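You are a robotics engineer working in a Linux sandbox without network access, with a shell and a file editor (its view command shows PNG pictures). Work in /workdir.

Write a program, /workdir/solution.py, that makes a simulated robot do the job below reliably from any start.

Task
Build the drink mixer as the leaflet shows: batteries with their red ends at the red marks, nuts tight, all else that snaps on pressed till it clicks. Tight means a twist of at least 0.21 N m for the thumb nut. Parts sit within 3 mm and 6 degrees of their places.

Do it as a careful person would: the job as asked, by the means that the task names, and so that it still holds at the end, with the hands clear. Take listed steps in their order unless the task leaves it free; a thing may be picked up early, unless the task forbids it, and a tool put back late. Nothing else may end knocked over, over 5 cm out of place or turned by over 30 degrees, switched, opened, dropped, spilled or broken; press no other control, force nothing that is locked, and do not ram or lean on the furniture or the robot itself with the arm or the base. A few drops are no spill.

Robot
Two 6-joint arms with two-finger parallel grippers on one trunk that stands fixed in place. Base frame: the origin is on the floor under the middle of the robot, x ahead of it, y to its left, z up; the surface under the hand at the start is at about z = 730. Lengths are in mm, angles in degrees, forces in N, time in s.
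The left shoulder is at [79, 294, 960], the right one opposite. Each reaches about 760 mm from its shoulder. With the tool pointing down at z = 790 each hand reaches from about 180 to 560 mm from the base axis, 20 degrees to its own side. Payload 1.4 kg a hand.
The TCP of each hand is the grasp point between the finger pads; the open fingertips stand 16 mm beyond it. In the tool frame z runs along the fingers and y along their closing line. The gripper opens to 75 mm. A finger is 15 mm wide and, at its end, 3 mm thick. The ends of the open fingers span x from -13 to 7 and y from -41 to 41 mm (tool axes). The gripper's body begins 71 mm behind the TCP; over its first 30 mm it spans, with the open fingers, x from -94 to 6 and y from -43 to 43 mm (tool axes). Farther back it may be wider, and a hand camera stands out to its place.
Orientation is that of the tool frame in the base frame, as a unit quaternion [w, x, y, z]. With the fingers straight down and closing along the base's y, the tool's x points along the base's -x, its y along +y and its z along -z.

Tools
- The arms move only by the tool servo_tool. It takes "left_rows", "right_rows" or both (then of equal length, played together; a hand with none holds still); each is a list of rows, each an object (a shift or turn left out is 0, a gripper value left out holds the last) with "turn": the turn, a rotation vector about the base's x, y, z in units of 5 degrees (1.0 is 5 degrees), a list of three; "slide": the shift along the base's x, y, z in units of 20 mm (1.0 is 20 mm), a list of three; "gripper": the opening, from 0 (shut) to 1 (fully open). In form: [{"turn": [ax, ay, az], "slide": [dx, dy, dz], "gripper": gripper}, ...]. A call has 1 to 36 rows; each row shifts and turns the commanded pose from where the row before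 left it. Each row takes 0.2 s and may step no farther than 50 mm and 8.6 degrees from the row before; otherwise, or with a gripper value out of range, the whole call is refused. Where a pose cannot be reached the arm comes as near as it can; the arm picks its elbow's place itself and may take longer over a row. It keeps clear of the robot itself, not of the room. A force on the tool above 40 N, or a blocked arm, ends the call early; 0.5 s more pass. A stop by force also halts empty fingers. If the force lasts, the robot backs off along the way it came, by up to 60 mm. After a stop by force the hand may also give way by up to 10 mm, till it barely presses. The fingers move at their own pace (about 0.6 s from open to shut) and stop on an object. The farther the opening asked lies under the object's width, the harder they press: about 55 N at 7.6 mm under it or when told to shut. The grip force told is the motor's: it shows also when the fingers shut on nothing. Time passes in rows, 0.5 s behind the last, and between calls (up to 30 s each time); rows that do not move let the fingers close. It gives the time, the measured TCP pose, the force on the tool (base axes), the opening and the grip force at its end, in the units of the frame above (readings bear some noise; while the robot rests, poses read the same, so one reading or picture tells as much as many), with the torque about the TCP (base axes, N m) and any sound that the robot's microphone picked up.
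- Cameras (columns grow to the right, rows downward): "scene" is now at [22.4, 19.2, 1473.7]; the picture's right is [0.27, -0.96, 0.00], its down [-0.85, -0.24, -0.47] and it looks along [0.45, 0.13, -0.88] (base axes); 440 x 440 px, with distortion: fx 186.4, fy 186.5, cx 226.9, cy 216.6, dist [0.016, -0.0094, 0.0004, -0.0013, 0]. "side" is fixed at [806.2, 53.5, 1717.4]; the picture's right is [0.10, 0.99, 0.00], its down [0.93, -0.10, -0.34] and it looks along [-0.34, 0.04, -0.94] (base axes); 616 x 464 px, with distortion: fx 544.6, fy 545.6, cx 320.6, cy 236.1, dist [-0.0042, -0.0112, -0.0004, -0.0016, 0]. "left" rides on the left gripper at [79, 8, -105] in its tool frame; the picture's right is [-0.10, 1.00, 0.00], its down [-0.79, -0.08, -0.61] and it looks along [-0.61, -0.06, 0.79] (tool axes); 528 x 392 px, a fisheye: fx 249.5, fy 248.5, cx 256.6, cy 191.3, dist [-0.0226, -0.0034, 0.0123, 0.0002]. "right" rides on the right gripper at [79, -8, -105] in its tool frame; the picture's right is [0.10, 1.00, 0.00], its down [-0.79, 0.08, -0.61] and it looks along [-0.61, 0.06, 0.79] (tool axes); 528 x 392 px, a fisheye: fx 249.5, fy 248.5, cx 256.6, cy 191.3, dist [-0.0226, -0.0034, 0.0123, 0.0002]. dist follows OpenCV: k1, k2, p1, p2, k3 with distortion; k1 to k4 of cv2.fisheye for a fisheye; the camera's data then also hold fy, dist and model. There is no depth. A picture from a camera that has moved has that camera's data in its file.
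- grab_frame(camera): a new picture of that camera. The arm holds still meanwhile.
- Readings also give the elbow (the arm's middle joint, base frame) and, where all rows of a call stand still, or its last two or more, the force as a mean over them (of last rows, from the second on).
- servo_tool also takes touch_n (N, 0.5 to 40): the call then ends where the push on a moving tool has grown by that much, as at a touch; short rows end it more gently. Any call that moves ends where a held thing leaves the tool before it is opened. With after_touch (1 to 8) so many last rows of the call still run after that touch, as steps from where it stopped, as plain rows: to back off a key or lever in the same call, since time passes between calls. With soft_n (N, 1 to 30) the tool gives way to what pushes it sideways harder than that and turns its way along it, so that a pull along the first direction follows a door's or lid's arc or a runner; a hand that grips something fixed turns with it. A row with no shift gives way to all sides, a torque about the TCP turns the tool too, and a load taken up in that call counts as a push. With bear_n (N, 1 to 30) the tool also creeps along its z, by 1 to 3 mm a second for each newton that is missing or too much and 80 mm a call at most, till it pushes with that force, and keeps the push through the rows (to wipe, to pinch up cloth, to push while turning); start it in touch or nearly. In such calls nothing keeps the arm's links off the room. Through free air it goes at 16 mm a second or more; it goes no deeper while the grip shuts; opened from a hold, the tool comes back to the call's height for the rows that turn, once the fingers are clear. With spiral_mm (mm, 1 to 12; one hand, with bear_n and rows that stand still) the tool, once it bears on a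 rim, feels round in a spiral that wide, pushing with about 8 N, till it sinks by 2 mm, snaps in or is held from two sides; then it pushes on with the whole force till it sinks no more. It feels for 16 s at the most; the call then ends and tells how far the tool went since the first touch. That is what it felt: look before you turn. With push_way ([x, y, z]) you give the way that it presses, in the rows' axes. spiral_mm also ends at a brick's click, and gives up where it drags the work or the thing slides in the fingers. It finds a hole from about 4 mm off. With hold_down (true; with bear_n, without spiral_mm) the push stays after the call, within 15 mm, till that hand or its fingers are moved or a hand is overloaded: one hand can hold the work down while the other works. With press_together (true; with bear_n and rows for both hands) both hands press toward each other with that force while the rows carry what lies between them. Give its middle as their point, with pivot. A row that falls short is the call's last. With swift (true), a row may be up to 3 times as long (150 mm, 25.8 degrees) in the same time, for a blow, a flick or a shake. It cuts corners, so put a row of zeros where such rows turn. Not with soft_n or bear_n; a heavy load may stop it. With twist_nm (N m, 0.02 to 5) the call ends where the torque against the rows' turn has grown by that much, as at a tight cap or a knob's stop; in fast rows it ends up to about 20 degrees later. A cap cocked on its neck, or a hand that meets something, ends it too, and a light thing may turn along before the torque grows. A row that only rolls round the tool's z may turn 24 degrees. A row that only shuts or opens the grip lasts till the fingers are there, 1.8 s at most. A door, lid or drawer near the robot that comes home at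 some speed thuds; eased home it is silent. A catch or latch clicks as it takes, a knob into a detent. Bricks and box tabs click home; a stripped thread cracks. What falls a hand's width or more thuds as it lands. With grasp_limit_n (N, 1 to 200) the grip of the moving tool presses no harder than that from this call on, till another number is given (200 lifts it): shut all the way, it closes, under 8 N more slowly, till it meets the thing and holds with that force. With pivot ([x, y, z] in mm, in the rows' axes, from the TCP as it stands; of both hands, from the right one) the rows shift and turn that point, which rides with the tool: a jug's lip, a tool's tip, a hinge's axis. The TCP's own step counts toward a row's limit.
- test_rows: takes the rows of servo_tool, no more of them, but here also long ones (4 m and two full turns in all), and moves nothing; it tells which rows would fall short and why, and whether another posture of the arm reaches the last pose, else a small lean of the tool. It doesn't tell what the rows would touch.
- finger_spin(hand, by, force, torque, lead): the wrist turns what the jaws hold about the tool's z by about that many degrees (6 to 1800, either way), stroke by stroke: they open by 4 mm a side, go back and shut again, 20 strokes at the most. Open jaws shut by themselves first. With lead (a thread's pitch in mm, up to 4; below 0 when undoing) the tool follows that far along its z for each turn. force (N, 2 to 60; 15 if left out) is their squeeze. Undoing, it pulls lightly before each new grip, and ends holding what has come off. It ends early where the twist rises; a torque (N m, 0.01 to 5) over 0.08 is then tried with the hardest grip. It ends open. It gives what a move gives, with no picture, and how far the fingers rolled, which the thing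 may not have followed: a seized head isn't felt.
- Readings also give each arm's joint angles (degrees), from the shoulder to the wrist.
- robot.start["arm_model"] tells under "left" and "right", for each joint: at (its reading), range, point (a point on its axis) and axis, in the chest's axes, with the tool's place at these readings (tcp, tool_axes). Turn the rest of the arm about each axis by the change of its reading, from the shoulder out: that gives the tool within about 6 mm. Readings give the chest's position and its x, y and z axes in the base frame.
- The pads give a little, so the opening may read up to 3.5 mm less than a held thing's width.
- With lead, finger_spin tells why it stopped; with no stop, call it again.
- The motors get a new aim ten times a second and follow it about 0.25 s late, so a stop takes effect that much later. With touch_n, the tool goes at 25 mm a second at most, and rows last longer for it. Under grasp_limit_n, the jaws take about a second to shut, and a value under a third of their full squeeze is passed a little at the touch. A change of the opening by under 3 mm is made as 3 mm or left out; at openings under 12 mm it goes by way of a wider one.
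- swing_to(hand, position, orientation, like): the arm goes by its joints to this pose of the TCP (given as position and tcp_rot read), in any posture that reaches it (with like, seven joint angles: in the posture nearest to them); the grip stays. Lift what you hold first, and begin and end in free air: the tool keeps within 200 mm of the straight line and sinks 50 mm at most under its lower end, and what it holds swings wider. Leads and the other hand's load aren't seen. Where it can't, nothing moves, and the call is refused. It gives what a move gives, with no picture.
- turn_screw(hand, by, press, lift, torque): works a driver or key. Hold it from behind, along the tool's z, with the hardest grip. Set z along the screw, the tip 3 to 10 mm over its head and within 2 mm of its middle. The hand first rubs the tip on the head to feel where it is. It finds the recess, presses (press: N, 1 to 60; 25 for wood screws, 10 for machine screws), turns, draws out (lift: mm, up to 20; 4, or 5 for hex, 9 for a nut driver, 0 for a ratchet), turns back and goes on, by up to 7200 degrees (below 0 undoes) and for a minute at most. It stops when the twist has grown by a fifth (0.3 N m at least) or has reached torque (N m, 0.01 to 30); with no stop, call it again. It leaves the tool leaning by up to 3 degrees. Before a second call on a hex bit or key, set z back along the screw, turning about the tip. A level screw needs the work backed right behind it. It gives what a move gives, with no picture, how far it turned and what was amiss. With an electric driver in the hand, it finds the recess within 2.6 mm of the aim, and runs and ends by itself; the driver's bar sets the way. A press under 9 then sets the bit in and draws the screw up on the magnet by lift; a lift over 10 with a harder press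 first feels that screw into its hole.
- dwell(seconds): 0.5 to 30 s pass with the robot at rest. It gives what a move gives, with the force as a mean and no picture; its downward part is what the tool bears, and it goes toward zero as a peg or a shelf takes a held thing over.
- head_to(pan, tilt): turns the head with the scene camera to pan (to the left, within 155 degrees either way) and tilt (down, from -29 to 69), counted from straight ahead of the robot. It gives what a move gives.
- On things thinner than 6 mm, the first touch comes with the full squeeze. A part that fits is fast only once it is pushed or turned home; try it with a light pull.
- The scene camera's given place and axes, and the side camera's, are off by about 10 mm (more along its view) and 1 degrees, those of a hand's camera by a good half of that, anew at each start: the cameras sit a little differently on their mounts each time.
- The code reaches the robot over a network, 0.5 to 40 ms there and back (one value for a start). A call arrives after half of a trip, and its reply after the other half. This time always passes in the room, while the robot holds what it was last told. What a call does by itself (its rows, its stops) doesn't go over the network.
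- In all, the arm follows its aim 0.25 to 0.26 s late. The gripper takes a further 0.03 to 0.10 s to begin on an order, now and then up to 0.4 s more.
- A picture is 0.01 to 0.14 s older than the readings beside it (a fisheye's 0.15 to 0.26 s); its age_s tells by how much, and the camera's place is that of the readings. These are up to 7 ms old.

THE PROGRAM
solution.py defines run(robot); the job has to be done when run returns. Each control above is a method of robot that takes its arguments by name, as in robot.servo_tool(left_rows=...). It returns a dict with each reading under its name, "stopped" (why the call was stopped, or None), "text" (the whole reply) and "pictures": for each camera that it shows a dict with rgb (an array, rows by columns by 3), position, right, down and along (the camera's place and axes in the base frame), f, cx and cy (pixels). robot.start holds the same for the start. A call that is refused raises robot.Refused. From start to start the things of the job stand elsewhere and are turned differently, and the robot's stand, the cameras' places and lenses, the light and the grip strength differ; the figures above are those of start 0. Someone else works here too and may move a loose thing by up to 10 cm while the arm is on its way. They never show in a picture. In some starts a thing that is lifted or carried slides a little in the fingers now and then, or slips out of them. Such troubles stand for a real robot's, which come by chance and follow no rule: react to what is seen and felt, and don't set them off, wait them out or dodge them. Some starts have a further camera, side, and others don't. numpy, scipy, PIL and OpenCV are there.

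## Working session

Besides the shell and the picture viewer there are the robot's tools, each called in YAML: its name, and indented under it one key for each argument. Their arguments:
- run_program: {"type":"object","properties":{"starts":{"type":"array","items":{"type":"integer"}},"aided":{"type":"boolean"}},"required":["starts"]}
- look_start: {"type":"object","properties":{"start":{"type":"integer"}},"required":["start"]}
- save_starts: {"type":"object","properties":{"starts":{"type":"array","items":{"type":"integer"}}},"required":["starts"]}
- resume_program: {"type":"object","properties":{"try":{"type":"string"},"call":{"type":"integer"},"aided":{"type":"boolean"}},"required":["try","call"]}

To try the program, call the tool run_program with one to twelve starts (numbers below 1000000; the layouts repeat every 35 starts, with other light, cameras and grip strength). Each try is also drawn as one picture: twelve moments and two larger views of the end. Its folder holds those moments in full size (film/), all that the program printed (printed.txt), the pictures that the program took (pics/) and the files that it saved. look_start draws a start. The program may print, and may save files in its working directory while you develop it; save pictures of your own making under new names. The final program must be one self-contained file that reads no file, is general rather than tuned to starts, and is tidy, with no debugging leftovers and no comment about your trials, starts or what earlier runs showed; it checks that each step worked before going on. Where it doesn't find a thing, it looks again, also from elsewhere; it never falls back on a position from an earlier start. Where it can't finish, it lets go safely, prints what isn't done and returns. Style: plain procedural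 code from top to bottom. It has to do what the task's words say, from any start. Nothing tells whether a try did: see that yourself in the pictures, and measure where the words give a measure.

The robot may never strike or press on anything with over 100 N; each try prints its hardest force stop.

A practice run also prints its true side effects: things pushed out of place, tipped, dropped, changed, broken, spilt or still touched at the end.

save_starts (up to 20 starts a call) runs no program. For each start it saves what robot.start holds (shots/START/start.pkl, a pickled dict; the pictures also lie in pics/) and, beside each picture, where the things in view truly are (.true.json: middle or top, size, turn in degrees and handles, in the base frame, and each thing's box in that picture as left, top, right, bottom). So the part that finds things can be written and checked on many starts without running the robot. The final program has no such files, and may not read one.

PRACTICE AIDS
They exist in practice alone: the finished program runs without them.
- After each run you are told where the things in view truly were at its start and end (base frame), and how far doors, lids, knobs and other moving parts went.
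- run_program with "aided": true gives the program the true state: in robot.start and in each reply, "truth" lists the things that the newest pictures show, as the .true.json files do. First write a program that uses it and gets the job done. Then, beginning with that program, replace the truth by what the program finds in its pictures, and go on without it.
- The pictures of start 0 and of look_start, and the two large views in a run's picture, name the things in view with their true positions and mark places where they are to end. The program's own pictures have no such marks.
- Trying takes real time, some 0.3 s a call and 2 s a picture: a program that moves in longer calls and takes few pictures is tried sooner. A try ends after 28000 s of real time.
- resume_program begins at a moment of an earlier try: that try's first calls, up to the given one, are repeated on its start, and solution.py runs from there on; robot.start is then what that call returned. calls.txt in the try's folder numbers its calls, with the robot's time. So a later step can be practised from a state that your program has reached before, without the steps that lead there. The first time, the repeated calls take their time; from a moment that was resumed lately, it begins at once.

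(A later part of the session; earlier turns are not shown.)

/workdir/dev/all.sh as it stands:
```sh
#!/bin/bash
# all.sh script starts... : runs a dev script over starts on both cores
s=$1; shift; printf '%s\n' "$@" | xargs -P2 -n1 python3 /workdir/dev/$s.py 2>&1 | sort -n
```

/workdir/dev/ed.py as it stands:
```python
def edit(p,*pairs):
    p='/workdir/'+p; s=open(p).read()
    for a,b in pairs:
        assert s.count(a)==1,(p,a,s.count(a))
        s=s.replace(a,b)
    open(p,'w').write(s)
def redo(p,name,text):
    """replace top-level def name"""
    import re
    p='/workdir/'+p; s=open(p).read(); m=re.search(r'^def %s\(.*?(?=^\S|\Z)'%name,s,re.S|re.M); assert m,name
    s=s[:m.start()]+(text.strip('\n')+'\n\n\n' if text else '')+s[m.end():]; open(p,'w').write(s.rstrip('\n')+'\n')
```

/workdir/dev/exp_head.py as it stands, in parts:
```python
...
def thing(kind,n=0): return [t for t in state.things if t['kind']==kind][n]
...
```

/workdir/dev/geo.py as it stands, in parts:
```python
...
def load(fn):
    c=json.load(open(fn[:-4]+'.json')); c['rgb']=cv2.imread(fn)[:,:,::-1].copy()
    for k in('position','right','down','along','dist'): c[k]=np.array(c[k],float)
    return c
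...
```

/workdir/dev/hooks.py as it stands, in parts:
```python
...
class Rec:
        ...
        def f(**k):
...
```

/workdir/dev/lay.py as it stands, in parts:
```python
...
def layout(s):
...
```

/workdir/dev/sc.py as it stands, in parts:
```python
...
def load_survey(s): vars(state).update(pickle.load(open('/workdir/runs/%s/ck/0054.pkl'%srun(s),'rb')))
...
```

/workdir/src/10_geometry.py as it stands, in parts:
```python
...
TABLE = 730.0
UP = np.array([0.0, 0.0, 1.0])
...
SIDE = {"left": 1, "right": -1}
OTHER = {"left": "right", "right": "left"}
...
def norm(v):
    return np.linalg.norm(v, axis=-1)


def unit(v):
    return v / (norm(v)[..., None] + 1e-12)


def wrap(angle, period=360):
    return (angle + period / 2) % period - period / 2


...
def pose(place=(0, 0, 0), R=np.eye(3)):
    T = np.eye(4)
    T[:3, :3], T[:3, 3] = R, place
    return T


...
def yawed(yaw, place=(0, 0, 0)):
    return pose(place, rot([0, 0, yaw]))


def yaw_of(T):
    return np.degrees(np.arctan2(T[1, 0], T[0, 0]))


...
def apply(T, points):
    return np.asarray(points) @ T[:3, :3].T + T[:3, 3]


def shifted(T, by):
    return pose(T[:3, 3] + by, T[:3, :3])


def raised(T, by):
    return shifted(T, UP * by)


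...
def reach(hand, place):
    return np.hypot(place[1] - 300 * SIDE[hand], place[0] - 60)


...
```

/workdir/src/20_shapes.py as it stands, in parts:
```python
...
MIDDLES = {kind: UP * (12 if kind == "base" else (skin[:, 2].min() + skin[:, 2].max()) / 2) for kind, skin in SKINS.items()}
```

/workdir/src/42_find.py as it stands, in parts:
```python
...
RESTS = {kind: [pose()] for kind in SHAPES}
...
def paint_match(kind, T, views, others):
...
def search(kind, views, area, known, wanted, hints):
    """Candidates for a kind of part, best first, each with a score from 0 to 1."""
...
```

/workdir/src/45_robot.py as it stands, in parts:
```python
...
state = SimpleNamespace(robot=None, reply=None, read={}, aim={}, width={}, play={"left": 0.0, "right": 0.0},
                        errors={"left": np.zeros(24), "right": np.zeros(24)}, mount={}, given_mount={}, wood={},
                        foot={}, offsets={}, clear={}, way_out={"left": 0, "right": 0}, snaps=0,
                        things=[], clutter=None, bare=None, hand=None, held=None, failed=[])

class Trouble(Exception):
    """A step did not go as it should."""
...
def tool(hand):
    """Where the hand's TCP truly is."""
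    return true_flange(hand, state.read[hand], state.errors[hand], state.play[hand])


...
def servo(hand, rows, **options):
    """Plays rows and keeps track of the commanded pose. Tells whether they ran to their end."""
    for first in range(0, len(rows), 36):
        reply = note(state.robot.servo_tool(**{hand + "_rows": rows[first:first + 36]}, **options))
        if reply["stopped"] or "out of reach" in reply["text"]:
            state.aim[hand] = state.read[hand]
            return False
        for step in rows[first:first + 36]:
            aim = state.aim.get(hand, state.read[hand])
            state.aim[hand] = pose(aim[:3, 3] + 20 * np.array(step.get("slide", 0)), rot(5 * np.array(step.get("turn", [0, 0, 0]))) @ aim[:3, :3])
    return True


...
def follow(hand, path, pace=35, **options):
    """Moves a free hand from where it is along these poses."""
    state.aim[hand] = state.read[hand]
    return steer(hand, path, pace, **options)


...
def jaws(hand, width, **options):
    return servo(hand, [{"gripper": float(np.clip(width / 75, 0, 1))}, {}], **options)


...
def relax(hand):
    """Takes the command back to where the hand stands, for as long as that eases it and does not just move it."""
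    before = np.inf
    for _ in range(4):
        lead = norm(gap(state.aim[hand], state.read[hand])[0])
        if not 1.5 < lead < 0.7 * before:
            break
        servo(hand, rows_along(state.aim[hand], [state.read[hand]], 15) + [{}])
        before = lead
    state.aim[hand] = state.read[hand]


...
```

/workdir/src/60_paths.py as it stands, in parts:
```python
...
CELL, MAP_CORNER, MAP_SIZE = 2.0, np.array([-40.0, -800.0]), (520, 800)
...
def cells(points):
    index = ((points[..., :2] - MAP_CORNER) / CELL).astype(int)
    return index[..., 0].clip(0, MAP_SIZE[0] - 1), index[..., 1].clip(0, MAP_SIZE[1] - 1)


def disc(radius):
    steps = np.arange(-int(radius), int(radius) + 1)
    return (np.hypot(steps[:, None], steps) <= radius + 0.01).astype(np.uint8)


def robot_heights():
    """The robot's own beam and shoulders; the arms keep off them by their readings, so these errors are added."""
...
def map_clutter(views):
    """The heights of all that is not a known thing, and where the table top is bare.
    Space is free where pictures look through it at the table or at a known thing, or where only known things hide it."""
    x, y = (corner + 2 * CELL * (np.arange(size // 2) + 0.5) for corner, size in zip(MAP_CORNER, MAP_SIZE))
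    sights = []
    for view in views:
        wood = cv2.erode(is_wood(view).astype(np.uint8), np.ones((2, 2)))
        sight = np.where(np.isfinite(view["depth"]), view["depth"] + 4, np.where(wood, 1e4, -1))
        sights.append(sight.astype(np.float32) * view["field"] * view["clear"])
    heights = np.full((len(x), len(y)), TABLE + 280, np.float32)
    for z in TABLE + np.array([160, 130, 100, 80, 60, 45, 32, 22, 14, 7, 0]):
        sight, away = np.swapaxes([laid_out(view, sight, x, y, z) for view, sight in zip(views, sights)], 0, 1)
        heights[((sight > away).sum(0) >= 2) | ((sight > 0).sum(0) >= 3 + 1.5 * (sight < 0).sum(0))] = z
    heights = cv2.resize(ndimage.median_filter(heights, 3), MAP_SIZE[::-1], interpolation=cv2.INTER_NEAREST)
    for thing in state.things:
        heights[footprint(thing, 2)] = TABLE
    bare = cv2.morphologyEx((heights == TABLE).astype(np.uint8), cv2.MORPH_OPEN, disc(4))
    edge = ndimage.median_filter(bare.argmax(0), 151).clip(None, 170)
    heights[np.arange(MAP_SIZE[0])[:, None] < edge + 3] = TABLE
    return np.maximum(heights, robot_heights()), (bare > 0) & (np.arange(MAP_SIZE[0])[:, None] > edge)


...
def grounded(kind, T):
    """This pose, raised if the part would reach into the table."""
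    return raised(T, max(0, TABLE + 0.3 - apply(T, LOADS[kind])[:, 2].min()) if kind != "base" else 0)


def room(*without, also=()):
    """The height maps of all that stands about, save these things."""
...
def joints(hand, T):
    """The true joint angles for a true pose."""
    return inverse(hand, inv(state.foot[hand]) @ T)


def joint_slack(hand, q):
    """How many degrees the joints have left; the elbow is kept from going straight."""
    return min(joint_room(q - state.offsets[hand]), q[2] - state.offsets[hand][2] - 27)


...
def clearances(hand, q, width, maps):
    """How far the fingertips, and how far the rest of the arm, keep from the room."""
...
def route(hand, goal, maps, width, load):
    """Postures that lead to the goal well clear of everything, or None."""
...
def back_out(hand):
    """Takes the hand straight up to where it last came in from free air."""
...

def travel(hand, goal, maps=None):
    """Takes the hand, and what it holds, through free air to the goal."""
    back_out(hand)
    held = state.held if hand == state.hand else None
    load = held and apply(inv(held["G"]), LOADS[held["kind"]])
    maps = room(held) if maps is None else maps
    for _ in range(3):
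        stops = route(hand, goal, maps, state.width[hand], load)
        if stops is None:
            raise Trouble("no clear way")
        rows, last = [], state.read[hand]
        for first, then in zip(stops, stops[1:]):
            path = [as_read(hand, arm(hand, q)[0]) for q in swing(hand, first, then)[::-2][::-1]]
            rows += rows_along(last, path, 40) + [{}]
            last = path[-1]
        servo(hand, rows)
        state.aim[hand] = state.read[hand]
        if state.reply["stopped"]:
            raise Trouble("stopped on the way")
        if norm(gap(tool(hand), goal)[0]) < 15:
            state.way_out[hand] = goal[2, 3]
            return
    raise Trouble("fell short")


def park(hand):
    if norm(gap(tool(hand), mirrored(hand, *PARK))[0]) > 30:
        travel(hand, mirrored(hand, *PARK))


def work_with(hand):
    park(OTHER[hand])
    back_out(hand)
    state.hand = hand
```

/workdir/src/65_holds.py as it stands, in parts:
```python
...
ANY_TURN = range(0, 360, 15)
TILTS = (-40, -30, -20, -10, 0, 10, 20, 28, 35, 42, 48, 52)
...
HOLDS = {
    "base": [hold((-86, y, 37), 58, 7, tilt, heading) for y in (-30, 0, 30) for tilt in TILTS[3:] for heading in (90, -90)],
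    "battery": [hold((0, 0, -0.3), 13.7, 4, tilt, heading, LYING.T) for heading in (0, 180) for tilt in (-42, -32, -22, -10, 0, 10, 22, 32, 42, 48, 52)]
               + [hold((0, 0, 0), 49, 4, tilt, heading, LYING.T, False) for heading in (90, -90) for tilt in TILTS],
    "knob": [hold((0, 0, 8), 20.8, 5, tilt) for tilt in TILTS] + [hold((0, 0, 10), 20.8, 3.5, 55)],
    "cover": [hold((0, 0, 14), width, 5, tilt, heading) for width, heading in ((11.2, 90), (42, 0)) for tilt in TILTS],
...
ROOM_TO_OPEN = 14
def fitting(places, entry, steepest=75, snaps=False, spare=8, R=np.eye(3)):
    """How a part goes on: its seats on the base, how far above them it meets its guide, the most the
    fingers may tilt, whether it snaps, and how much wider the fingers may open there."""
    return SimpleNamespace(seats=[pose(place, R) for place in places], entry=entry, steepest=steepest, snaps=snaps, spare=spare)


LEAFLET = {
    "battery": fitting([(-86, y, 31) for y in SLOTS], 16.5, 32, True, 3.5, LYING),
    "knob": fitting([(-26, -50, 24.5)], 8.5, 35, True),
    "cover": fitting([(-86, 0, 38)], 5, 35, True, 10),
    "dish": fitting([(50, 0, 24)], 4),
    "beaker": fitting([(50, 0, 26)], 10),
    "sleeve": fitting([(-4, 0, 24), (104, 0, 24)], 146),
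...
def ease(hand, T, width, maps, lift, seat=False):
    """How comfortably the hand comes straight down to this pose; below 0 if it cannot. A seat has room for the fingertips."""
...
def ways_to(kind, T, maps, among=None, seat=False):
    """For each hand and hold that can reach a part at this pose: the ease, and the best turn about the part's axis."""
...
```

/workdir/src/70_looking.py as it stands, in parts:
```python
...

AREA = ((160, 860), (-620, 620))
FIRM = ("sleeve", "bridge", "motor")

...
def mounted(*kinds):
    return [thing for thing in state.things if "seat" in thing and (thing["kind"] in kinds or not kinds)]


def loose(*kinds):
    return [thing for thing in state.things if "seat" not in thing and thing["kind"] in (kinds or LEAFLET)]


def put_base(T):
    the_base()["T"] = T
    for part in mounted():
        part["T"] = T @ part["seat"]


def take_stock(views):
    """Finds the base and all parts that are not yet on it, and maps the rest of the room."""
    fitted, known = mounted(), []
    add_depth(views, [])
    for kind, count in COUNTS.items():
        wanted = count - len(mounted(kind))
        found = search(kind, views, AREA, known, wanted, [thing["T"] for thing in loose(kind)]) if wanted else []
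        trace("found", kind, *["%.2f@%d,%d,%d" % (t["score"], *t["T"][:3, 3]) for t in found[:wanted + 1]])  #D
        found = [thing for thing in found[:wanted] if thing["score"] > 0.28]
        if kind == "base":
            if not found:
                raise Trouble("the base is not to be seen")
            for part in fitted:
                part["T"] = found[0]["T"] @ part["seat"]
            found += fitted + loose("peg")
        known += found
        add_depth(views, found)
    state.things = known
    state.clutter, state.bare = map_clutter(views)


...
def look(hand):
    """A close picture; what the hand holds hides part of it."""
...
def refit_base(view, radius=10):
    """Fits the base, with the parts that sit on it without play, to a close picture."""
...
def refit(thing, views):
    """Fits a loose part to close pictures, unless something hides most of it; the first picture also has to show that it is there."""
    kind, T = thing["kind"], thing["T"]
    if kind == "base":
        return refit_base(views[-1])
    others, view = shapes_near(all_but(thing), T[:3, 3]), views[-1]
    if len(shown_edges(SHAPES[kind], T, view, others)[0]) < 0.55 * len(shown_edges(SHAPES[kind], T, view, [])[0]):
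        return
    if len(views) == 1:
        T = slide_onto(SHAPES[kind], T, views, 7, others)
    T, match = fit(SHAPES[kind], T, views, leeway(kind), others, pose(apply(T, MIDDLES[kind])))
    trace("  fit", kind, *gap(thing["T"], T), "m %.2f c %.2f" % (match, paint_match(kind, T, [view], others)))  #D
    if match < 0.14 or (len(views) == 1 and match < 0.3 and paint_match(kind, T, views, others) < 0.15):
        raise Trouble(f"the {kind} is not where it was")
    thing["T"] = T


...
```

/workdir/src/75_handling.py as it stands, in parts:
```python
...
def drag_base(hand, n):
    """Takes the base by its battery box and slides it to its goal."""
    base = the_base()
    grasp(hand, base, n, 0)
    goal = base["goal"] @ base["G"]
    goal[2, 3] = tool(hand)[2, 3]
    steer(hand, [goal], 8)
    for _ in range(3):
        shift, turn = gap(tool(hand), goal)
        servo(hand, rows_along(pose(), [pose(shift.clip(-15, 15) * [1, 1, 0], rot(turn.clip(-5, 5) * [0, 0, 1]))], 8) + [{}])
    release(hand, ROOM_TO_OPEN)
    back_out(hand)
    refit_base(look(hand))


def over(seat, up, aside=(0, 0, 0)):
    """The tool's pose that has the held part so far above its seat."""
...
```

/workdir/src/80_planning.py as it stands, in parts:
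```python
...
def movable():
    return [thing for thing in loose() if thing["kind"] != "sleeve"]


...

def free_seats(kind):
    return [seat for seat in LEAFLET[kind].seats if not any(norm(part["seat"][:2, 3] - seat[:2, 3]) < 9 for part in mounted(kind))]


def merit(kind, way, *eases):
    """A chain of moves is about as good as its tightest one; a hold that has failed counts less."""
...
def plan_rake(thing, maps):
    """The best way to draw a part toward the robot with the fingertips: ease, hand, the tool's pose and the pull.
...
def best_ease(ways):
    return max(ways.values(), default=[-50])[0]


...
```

View /workdir/v/a.png

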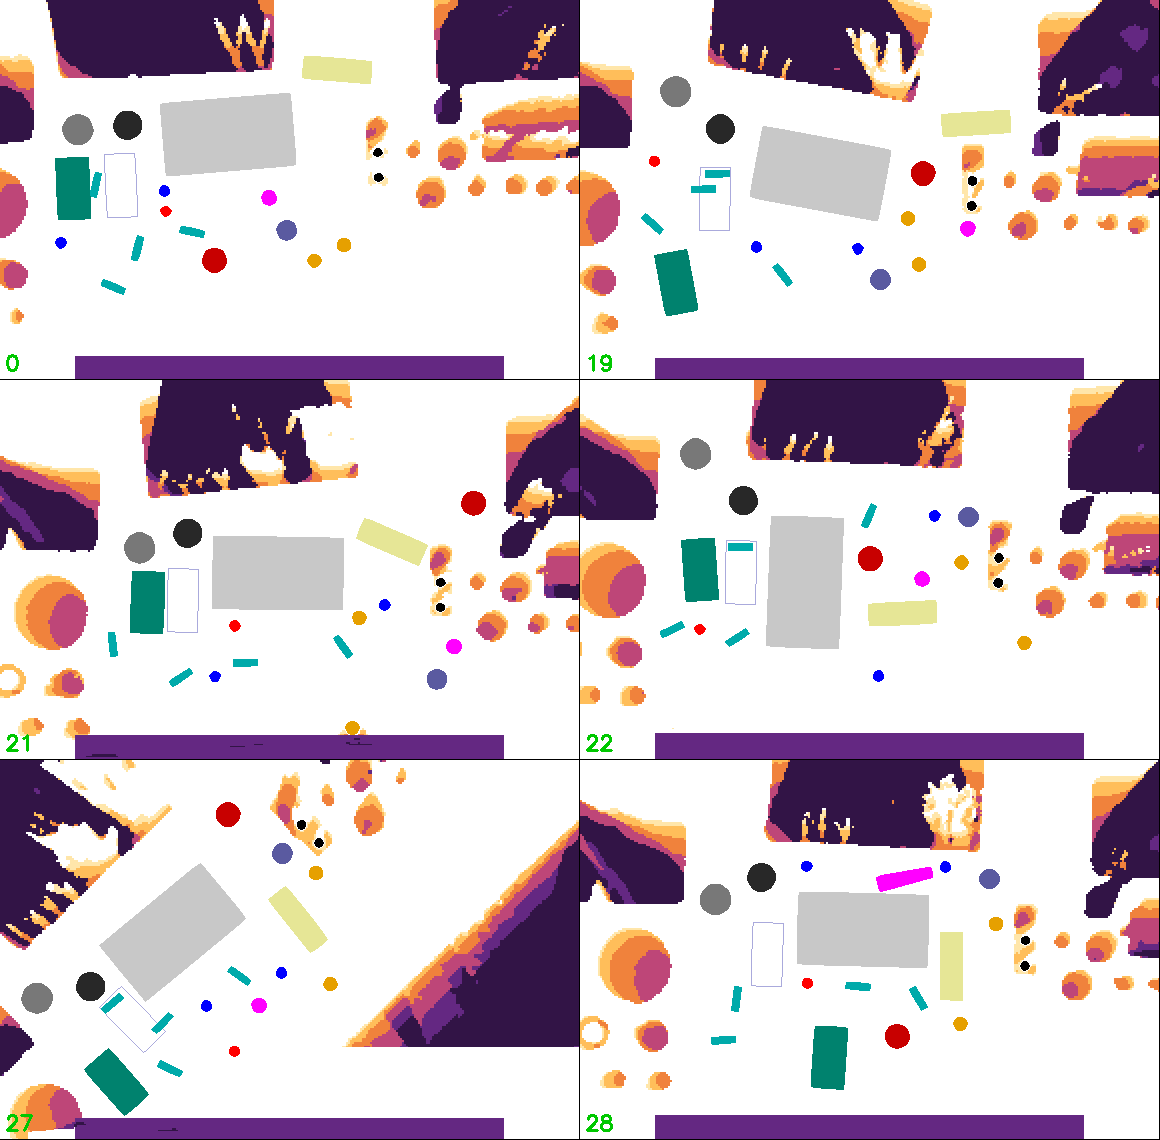

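```bash
cd /workdir; cat src/00_head.py; sed -n '/^def pointing/,/^def project/p' src/10_geometry.py; grep -n "JOINT_LOW\|^STIFF\|^TABLE\|^SIDE" src/*.py | head; sed -n '/^def block/,/^def edges/p' src/20_shapes.py | head -40
```

```text
"""Builds the drink mixer as its leaflet shows."""
import math
from types import SimpleNamespace

import cv2
import numpy as np
from scipy import ndimage, sparse
from scipy.spatial import ConvexHull
from scipy.spatial.transform import Rotation


def pointing(heading, tilt, roll=0):
    """Tool axes: fingers down, tilted up toward the heading, then rolled about themselves."""
    return rot([0, 0, heading]) @ rot([0, -tilt, 0]) @ rot([0, 0, roll]) @ DOWN


def bearing(hand, place):
    """The heading from a hand's shoulder to a place."""
    return np.degrees(np.arctan2(place[1] - 300 * SIDE[hand], place[0] - 60))


def reach(hand, place):
    return np.hypot(place[1] - 300 * SIDE[hand], place[0] - 60)


def forward(hand, q):
    """The tool's pose at these joint angles, and each joint's place and axis."""
    s = SIDE[hand]
    T = pose([60, 300 * s, 960])
    links = ([0, 0, 0], [20, 0, 0], [0, 0, 264], [245, 0, 60], [0, 0, -74], [0, 0, 0])
    axes = np.array([[0, 0, -s], [0, 1, 0], [0, 1, 0], [0, 1, 0], [s, 0, 0], [0, 0, s]], float)
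    places, directions = [], []
    for link, axis, angle in zip(links, axes, q - np.array([0, 0, 90, 90, 90, 0])):
        T = T @ pose(link, rot(axis * angle))
        places.append(T[:3, 3])
        directions.append(T[:3, :3] @ axis)
    return T @ pose([-44, 0, -166.3], DOWN), np.array(places), np.array(directions)


def inverse(hand, T):
    """The joint angles for a tool pose; beyond its reach the arm comes out straight."""
    s = SIDE[hand]
    wrist = T[:3, 3] - T[:3, :3] @ [44, 0, 166.3] - [60, 300 * s, 960]
    heading = math.atan2(wrist[1], wrist[0])
    M = rot([0, 0, -math.degrees(heading)]) @ T[:3, :3] @ DOWN
    pitch, sway, roll = math.atan2(M[0, 2], M[2, 2]), math.asin(max(-1, min(1, -M[1, 2]))), math.atan2(M[1, 0], M[1, 1])
    out = math.hypot(wrist[0], wrist[1]) + 74 * math.sin(pitch) - 20
    up = wrist[2] + 74 * math.cos(pitch)
    bend = math.acos(max(-1, min(1, (out ** 2 + up ** 2 - UPPER_ARM ** 2 - FOREARM ** 2) / (2 * UPPER_ARM * FOREARM))))
    shoulder = math.atan2(out, up) - math.atan2(FOREARM * math.sin(bend), UPPER_ARM + FOREARM * math.cos(bend))
    elbow = bend + math.atan2(60, 245)
    return np.degrees([-s * heading, shoulder, elbow, pitch + math.pi - shoulder - elbow, math.pi / 2 + s * sway, s * roll])


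def joint_room(q):
    return min((q - JOINT_LOW).min(), (JOINT_HIGH - q).min())


def project(view, points):
src/10_geometry.py:3:TABLE = 730.0
src/10_geometry.py:6:SIDE = {"left": 1, "right": -1}
src/10_geometry.py:8:JOINT_LOW = np.array([-148.0, -88, 22, -88, 2, -118])
src/10_geometry.py:11:STIFFNESS = np.array([80.0, 80, 80, 10, 10, 10])
src/10_geometry.py:127:    return min((q - JOINT_LOW).min(), (JOINT_HIGH - q).min())
src/60_paths.py:136:    limits = JOINT_LOW + state.offsets[hand] + [3, 3, 10, 3, 3, 3], JOINT_HIGH + state.offsets[hand] - 3
def block(xs, ys, zs):
    return hull([(x, y, z) for x in xs for y in ys for z in zs])


def circle(radius, z, count):
    angles = 2 * np.pi * (np.arange(count) + 0.5) / count
    return np.c_[radius * np.cos(angles), radius * np.sin(angles), np.full(count, z)]


def line(start, end, spacing):
    """Points along a straight edge, clear of its ends, each with the edge's direction."""
    count = int(np.clip(norm(end - start) / spacing, 2, 24))
    return np.c_[start + np.outer((np.arange(count) + 0.7) / (count + 0.4), end - start), np.tile(unit(end - start), (count, 1))]


def edges(shape, eye):
```

```bash
cd /workdir; cat > dev/why.py <<'E'
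# why.py start:kind ... : picks and rakes for the worst part of a kind, with the table as at the start and with it bare
exec(open('/workdir/dev/dry4.py').read().split("if __name__=='__main__':\n    for s in map")[0])
for a in sys.argv[1:]:
    s,k=a.split(':'); s=int(s); load_survey(s); state.things,state.clutter,state.bare=pickle.load(open('/tmp/stock%d.pkl'%s,'rb'))
    t=min(loose(k),key=lambda t:best_ease(ways_to(k,t['T'],room(*state.things)))); m=apply(t['T'],MIDDLES[k])
    o=[a,m.round(),'r',[int(reach(h,m)) for h in SIDE]]
    for name,maps in(('bare',room(*state.things)),('base',room(*movable())),('all',room(t))):
        w=ways_to(k,t['T'],maps); r=plan_rake(t,maps)
        o+=['|',name,'pick %d'%best_ease(w),*([(lambda x:(x[0][0],x[1],HOLDS[k][x[1]]['tilt']))(max(w,key=w.get))] if w else []),'rake',r and (int(r[0]),r[3].round()[:2].tolist())]
    print(*o,flush=True)
E
dev/all.sh why 0:bridge 19:bridge 21:nut 27:cap 28:whisk 13:battery 13:ring 16:dish 4:cap 4:dish
```

```text
0:bridge [741. -95. 733.] r [786, 710] | bare pick -50 rake (37, [-88.0, 21.0]) | base pick -50 rake (34, [-58.0, 14.0]) | all pick -50 rake (34, [-58.0, 14.0])
4:cap [ 766. -279.  747.] r [912, 706] | bare pick -50 rake (46, [-77.0, -47.0]) | base pick -50 rake (46, [-77.0, -47.0]) | all pick -50 rake (46, [-77.0, -47.0])
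4:dish [767. 330. 736.] r [707, 946] | bare pick 12 ('l', 19, 54) rake (37, [-90.0, -4.0]) | base pick 12 ('l', 19, 54) rake (37, [-90.0, -4.0]) | all pick 12 ('l', 19, 54) rake (12, [-16.0, -31.0])
13:battery [778. 263. 736.] r [718, 911] | bare pick -50 rake (41, [-23.0, 27.0]) | base pick -50 rake (41, [-23.0, 27.0]) | all pick -50 rake None
13:ring [714.  21. 734.] r [711, 729] | bare pick -50 rake (46, [-83.0, 35.0]) | base pick -50 rake None | all pick -50 rake None
16:dish [794. 186. 736.] r [743, 880] | bare pick -50 rake (34, [-84.0, -33.0]) | base pick -50 rake (34, [-84.0, -33.0]) | all pick -50 rake None
19:bridge [ 633. -212.  736.] r [768, 579] | bare pick -50 rake None | base pick -50 rake None | all pick -50 rake None
21:nut [ 184. -126.  738.] r [443, 214] | bare pick -50 rake None | base pick -50 rake None | all pick -50 rake None
27:cap [771. 124. 747.] r [732, 827] | bare pick -50 rake (44, [-87.0, 22.0]) | base pick -50 rake None | all pick -50 rake None
28:whisk [644. -70. 742.] r [691, 627] | bare pick -50 rake None | base pick -50 rake None | all pick -50 rake None
```

```bash
cd /workdir; (V=1 python3 dev/dry4.py 22 | grep -i "batt\|BASE" | cut -c1-150 > /tmp/o22.txt &  V=1 python3 dev/dry4.py 0 | grep -i "batt\|BASE\|brid" | cut -c1-150 > /tmp/o0.txt; wait); cat /tmp/o22.txt /tmp/o0.txt; grep -B3 -A4 "held back\|left the tool" runs/035_start73/trace.txt | grep -v found | cut -c1-150 | head -30
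```

```text
BASE [475.5 130. ] 178 strain 51 cost 32 (array([335.5, 110. ]), 177)
JOB battery [380.1 396.5] [-86.  42.] ('left', 15) tilt 0 0 0 merit 44
MOVE battery [364.9 264.3] to [370. 245.] ('left', 4) tilt 0 ease 38
JOB battery [370. 245.] [-86. -42.] ('left', 15) tilt 0 0 0 merit 44
MOVE battery [545.7 257.2] to [370. 245.] ('left', 28) tilt 20 ease 36
MOVE battery [370. 245.] to [370. 245.] ('left', 4) tilt 0 ease 39
MOVE battery [609.5   1.2] to [335. -70.] ('left', 8) tilt 42 ease 9
MOVE battery [335. -70.] to [335. -70.] ('left', 4) tilt 0 ease 39
MOVE battery [335. -70.] to [335. -70.] ('left', 4) tilt 0 ease 39
MOVE battery [370. 245.] to [370. 245.] ('left', 4) tilt 0 ease 39
22 92s B475>335,110,177 m:batt m:batt m:batt m:batte 9 m:batt m:batt m:batt ('TROUBLE', 'the battery cannot be brought to its place')
BASE [610.7 123.6] 95 strain 224 cost 129 (array([450.7,   3.6]), 118)
JOB battery [382.6 305. ] [-86.  42.] ('left', 17) tilt 22 0 0 merit 41
JOB battery [416.6 196.8] [-86. -42.] ('left', 18) tilt 32 0 0 merit 36
MOVE battery [306.5 354.1] to [300. 315.] ('left', 38) tilt 0 ease 38
MOVE battery [511.4 388.3] to [405. 210.] ('left', 28) tilt 20 ease 36
MOVE battery [405. 210.] to [405. 210.] ('left', 4) tilt 0 ease 39
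MOVE battery [300. 315.] to [300. 315.] ('left', 15) tilt 0 ease 39
MOVE battery [405. 210.] to [405. 210.] ('left', 4) tilt 0 ease 39
MOVE battery [300. 315.] to [300. 315.] ('left', 4) tilt 0 ease 39
RAKE bridge [740.6 -94.5] right tilt 52 [-58.4  13.7   0. ] ease 34
RAKE bridge [682.2 -80.8] right tilt 35 [-59.  11.   0.] ease 39
0 99s B610>450,3,118 m:moto m:whis m:batt m:batt m:batt m:batt m:batt m:batt ('TROUBLE', 'the battery cannot be brought to its place') m:cove R:brid R
346   in hand [0.8 0.3 0.1] [ 0.  -0.1 -0.3] m 0.51
348   in hand [-0.1 -0.2  0.2] [ 0.  -0.2  0.3] m 0.63 0.57 0.18 0.21
353   in hand [-0. -0.  0.] [-0.   0.1 -0.3] m 0.58 0.55 0.16 0.17
354    ! stopped in row 4 (left hand): the held thing left the tool; the commanded pose is now the measured one
360   held back [-8.4  8.1 -4.6] [1.6 1.9 0.2] [-0.9, 0.0, -0.1]
360 TROUBLE the hand is held back @ fit_next relocate set_down settle
```

```bash
cd /workdir; cat > /tmp/a.py <<'E'
exec(open('/workdir/dev/dry4.py').read().split("if __name__=='__main__':\n    for s in map")[0])
s=21; load_survey(s); state.things,state.clutter,state.bare=pickle.load(open('/tmp/stock%d.pkl'%s,'rb'))
t=min(loose('nut'),key=lambda t:t['T'][0,3]); print(t['T'][:3,3], [(x['T'][:3,3]) for x in layout(s) if x['kind']=='nut'])
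i,j=cells(t['T'][:3,3]); print((state.clutter[i-12:i+10:2,j-16:j+17:2]-TABLE).astype(int))
for name,maps in(('real',room(t)),('beam',None)):
  if maps is None: state.clutter=np.maximum(robot_heights(),TABLE); maps=room(t)
  for h in SIDE:
    R=[]
    for n,g in enumerate(HOLDS['nut']):
        for turn in ANY_TURN:
            T=grounded('nut',t['T'])@yawed(turn)@g['G']; q=joints(h,T); sl=min(joint_slack(h,q),joint_slack(h,joints(h,raised(T,45))))
            if sl>2:
                c=clearances(h,q,41,maps); R.append((min(c),c,TILTS[n],int(wrap(turn+yaw_of(t['T']))),int(sl),int(ease(h,T,41,maps,45))))
    print(name,h,sorted(R,reverse=True)[:4])
E
python3 /tmp/a.py; grep -A12 "held back" runs/035_start73/trace.txt | grep "found batt"; grep "MOVE batt" runs/035_start73/trace.txt
```

```text
[ 184.3 -125.5  730.4] [array([ 183., -124.,  730.]), array([ 403., -135.,  730.])]
[[130 130 130 130 130 280 280 280 130 130 130 130 130 130 130 130 130]
 [130 130 130 130 130 130 130 130 130 130 130 130 130 130 130 130 130]
 [130 130 130 130 130 130 130 130 130 130 130 130 130 130 130 130 130]
 [  0   0  22  22  22   0   0   0   0   0   0   7   7   7   7   0   0]
 [  0   0  22  22  14   0   0   0   0   0   0   0   7   7   0   0   0]
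 [  0   0   0   7   0   0   0   0   0   0   0   0   0   0   0   0   0]
 [  0   0   0   0   0   0   0   0   0   0   0   0   0   0   0   0   0]
 [  0   0   0   0   0   0   0   0   0   0   0   0   0   0   0   0   0]
 [  0   0   0   0   0   0   0   0   0   0   0   0   0   0   0   0   0]
 [  0   0   0   0   0   0   0   0   0   0   0   0   0   0   0   0   0]
 [  0   0   0   0   0   0   0   0   0   0   0   0   0   0   0   0   0]]
real left [(-1, (-1, 4), -40, 15, 20, -1), (-1, (-1, -1), 52, 15, 9, -1), (-1, (-1, -1), 52, 0, 32, -1), (-1, (-1, -1), 52, -14, 40, -1)]
real right [(-1, (-1, 7), -40, 0, 28, -1), (-1, (-1, 4), -40, 15, 23, -1), (-1, (-1, 2), -40, -14, 35, -1), (-1, (-1, -1), 52, 120, 17, -1)]
beam left [(2, (2, 10), -20, 0, 17, 24), (0, (0, 10), -30, 0, 8, 24), (-1, (4, -1), 0, 0, 32, -1), (-1, (2, -1), 52, 0, 32, -1)]
beam right [(2, (2, 10), -20, 0, 44, 24), (0, (0, 10), -30, 0, 36, 28), (-1, (4, -1), 0, 0, 32, -1), (-1, (2, -1), 52, 0, 14, -1)]
415 found battery 0.54@302,0,736 0.45@180,38,736 0.26@305,-3,747
54 MOVE battery [372.4 -16.5] to [300. -35.] ('left', 16) tilt 10 ease 37
320 MOVE battery [542.9 239.3] to [300.   0.] ('left', 16) tilt 10 ease 20
```

```bash
cd /workdir; python3 - <<'E'
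import cv2,numpy as np,glob
a=cv2.imread(sorted(glob.glob('runs/035_start73/film/*.png'))[-1]); print(a.shape)
b=cv2.imread(glob.glob('runs/027_start21/pics/000_side.png')[0]) if glob.glob('runs/027_start21/pics/000_side.png') else cv2.imread('runs/027_start21/pics/000_scene.png')
h=500; f=lambda im:cv2.resize(im,(int(im.shape[1]*h/im.shape[0]),h))
cv2.imwrite('v/a.png',np.hstack([f(a),f(b)]))
E
```

```text
(400, 640, 3)
```

View /workdir/v/a.png

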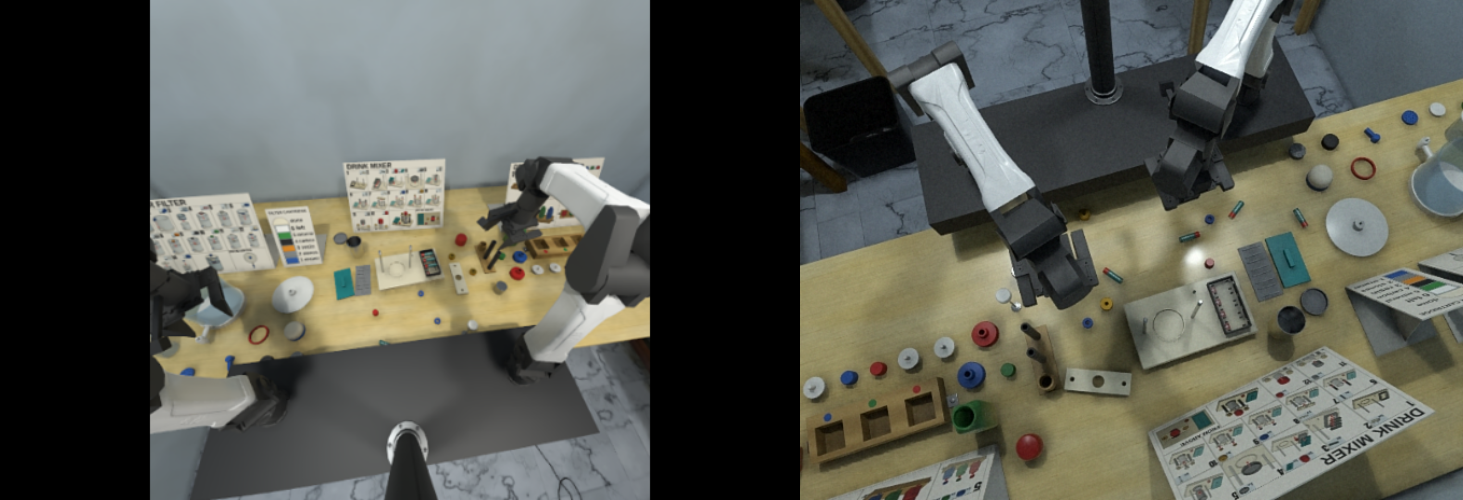

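```bash
cd /workdir; cat > /tmp/a.py <<'E'
exec(open('/workdir/dev/dry4.py').read().split("if __name__=='__main__':\n    for s in map")[0])
s=21; load_survey(s); state.things=[]; state.clutter=np.maximum(robot_heights(),TABLE); maps=room()
print((state.clutter[:,400]>800).sum()*2-40)
for x,y in((180,38),(190,-150),(200,38),(215,38),(180,300),(200,300),(230,300)):
    print(x,y,[int(best_ease(ways_to('battery',yawed(a,[x,y,TABLE])@RESTS['battery'][0],maps))) for a in range(0,180,15)],[(k,int(best_ease(ways_to(k,pose([x+MIDDLES[k][2]*0+{'cap':12,'motor':8}.get(k,0),y,TABLE]),maps)))) for k in('ring','knob','motor','cap','whisk')])
for s in range(35):
    T=pickle.load(open('/tmp/stock%d.pkl'%s,'rb'))[0]; n=[(t['kind'],t['T'][:2,3].round().tolist()) for t in T if t['T'][0,3]<235]
    if n: print(s,n)
E
python3 /tmp/a.py
```

```text
170
180 38 [-50, -50, -50, -50, -50, -50, -50, -50, -50, -50, -50, -50] [('ring', -50), ('knob', -50), ('motor', 33), ('cap', 36), ('whisk', 11)]
190 -150 [36, 34, 21, -50, -50, 19, 36, 19, -50, -50, 25, 34] [('ring', 35), ('knob', 36), ('motor', 39), ('cap', 39), ('whisk', 41)]
200 38 [36, 36, 36, 36, 29, 36, 36, 36, 29, 36, 36, 36] [('ring', 35), ('knob', 36), ('motor', 40), ('cap', 40), ('whisk', 42)]
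215 38 [36, 36, 36, 36, 36, 36, 36, 36, 36, 36, 36, 36] [('ring', 35), ('knob', 36), ('motor', 41), ('cap', 40), ('whisk', 42)]
180 300 [-50, -50, -50, -50, -50, -50, -50, -50, -50, -50, -50, -50] [('ring', -50), ('knob', -50), ('motor', 33), ('cap', 36), ('whisk', -50)]
200 300 [36, 36, 36, 36, 29, 36, 36, 36, 29, 36, 36, 36] [('ring', 35), ('knob', 36), ('motor', 40), ('cap', 40), ('whisk', 40)]
230 300 [37, 36, 37, 37, 37, 38, 39, 38, 37, 37, 37, 36] [('ring', 38), ('knob', 39), ('motor', 42), ('cap', 42), ('whisk', 42)]
1 [('nut', [232.0, -264.0])]
2 [('battery', [212.0, 38.0])]
3 [('whisk', [181.0, -228.0]), ('ring', [234.0, -145.0])]
8 [('bridge', [224.0, -2.0])]
21 [('nut', [184.0, -126.0])]
24 [('cover', [227.0, 108.0])]
30 [('battery', [232.0, 7.0]), ('nut', [231.0, -282.0])]
33 [('cover', [204.0, 402.0]), ('knob', [229.0, 135.0])]
34 [('battery', [194.0, -15.0])]
```

```bash
cd /workdir; cat > /tmp/e.py <<'E'
exec(open('/workdir/dev/ed.py').read())
edit('src/45_robot.py',('''        if reply["stopped"] or "out of reach" in reply["text"]:
            state.aim[hand] = state.read[hand]
            return False''','''        if reply["stopped"] or "out of reach" in reply["text"]:
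            state.aim[hand] = state.read[hand]
            if state.held and "left the tool" in reply["text"]:
                raise Trouble(f"the {state.held['kind']} slipped out of the fingers")
            return False'''),
 ('things=[], clutter=None, bare=None, hand=None, held=None, failed=[])','things=[], clutter=None, bare=None, hand=None, held=None, failed=[])'))
edit('src/60_paths.py',('''def work_with(hand):
    park(OTHER[hand])
    back_out(hand)
    state.hand = hand''','''def work_with(hand, width):
    """Parks the other hand and sets this one's empty fingers, where they have room, to a width."""
    park(OTHER[hand])
    back_out(hand)
    state.hand, maps, q = hand, room(), joints(hand, tool(hand))
    if min(min(clearances(hand, q, passed, maps)) for passed in np.linspace(state.width[hand], width, 6)) < 4:
        park(hand)
    jaws(hand, width)'''),
 ('''        if stops is None:
            raise Trouble("no clear way")
''','''        if stops is None:
            withdraw(hand, maps)
            continue
'''),
 ('''    for _ in range(3):
        stops = route(''','''    for _ in range(4):
        stops = route('''),
 ('''    raise Trouble("fell short")''','''    raise Trouble("no clear way")'''),
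 ('''def travel(hand, goal, maps=None):''','''def withdraw(hand, maps):
    """Feels a short way out of a tight spot, upward or back along the fingers, whichever leaves more room."""
    T = tool(hand)
    ways = [[shifted(T, way * length) for length in (10, 25, 40, 60)] for way in (UP, unit(UP - T[:3, 2]), -T[:3, 2])]
    best = max(ways, key=lambda way: sum(sum(clearances(hand, joints(hand, step), state.width[hand], maps)) for step in way))
    follow(hand, best, 10, touch_n=8)


def travel(hand, goal, maps=None):'''),
 ('''    heights[np.arange(MAP_SIZE[0])[:, None] < edge + 3] = TABLE
''','''    heights[np.arange(MAP_SIZE[0])[:, None] < edge + 3] = TABLE
    heights[(heights < TABLE + 25) & (cv2.dilate(robot_heights(), disc(12)) > 0)] = TABLE
'''))
edit('src/70_looking.py',('''        work_with(hand)
        jaws(hand, 75)
''','''        work_with(hand, 75)
'''),
 ('''        found = search(kind, views, AREA, known, wanted, [thing["T"] for thing in loose(kind)]) if wanted else []
''','''        seats = [known[0]["T"] @ seat for seat in free_seats(kind)] if any(thing.get("astray") for thing in loose(kind)) else []
        found = search(kind, views, known, wanted, loose(kind), seats) if wanted else []
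'''),
 ('''AREA = ((160, 860), (-620, 620))
''',''),
 ('''    if match < 0.14 or (len(views) == 1 and match < 0.3 and paint_match(kind, T, views, others) < 0.15):
        raise Trouble(f"the {kind} is not where it was")
    thing["T"] = T''','''    colour = paint_match(kind, T, [view], others)
    if (match < 0.14 and colour < 0.4) or (len(views) == 1 and match < 0.3 and colour < 0.15):
        raise Trouble(f"the {kind} is not where it was")
    thing["T"] = T'''),
 ('''def put_base(T):''','''def free_seats(kind):
    return [seat for seat in LEAFLET[kind].seats if not any(norm(part["seat"][:2, 3] - seat[:2, 3]) < 9 for part in mounted(kind))]


def put_base(T):'''))
redo('src/80_planning.py','free_seats','')
edit('src/75_handling.py',('''    work_with(hand)
    jaws(hand, grip["width"] + ROOM_TO_OPEN)
''','''    work_with(hand, grip["width"] + ROOM_TO_OPEN)
'''),('''    work_with(hand)
    jaws(hand, 0)
''','''    work_with(hand, 0)
'''),('''    work_with(hand)
    jaws(hand, 37)
''','''    work_with(hand, 37)
'''),('''    refit_base(look(hand))


def over''','''    refit_base(look(hand), 20)


def over'''))
edit('src/65_holds.py',('"beaker": fitting([(50, 0, 26)], 10)','"beaker": fitting([(50, 0, 28.5)], 8)'))
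E
python3 /tmp/e.py; sed -n '/^def edges/,/^def hides/p' src/20_shapes.py; grep -n "AREA\|search(" src/*.py dev/*.py | cut -c1-140
```

```text
def edges(shape, eye):
    """Points and directions along the rims, flanks and edges that a shape may show to this eye."""
    found = []
    for piece in shape:
        if "planes" in piece:
            found += [line(piece["corners"][k], piece["corners"][k + bit], 4) for k in range(8) for bit in (1, 2, 4) if not k & bit]
            continue
        for radius, z in ((piece["radius"], piece["low"]), (piece["top"], piece["high"]), (piece["bore"], piece["high"])):
            if radius > 3:
                rim = circle(radius, z, int(12 + radius * 1.3))
                found.append(np.c_[rim + piece["at"], unit(np.cross(UP, rim))])
        toward, slope = eye - piece["at"], (piece["top"] - piece["radius"]) / (piece["high"] - piece["low"])
        opening = (piece["radius"] + slope * (toward[2] - piece["low"])) / (norm(toward[:2]) + 1e-6)
        if abs(opening) < 0.9 and piece["high"] - piece["low"] > 3:
            for angle in math.atan2(toward[1], toward[0]) + np.array([-1, 1]) * math.acos(opening):
                out = np.array([math.cos(angle), math.sin(angle), 0])
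                found.append(line(piece["at"] + out * piece["radius"] + UP * piece["low"],
                                  piece["at"] + out * piece["top"] + UP * piece["high"], 2.5))
    return np.vstack(found)


def hides(shape, points, eye, grown):
src/42_find.py:162:def search(kind, views, area, known, wanted, hints):
src/70_looking.py:35:        found = search(kind, views, known, wanted, loose(kind), seats) if wanted else []
dev/ed.py:10:    p='/workdir/'+p; s=open(p).read(); m=re.search(r'^def %s\(.*?(?=^\S|\Z)'%name,s,re.S|re.M); assert m,name
dev/f1.py:15:        c=search(kind,views,((160,860),(-620,620)),known,n); new=[t for t in c[:n] if t['score']>.28]; known+=new; add_depth(vi
dev/lay.py:21:        im=cv2.resize(np.ascontiguousarray(im[::-1,::-1][80:420,130:670]),None,fx=.5,fy=.5,interpolation=cv2.INTER_AREA); cv2.
dev/t7.py:4:save('a.png',grid([cv2.resize(v['rgb'][::-1,::-1],None,fx=0.5,fy=0.5,interpolation=cv2.INTER_AREA) for v in V[:24]],6))
```

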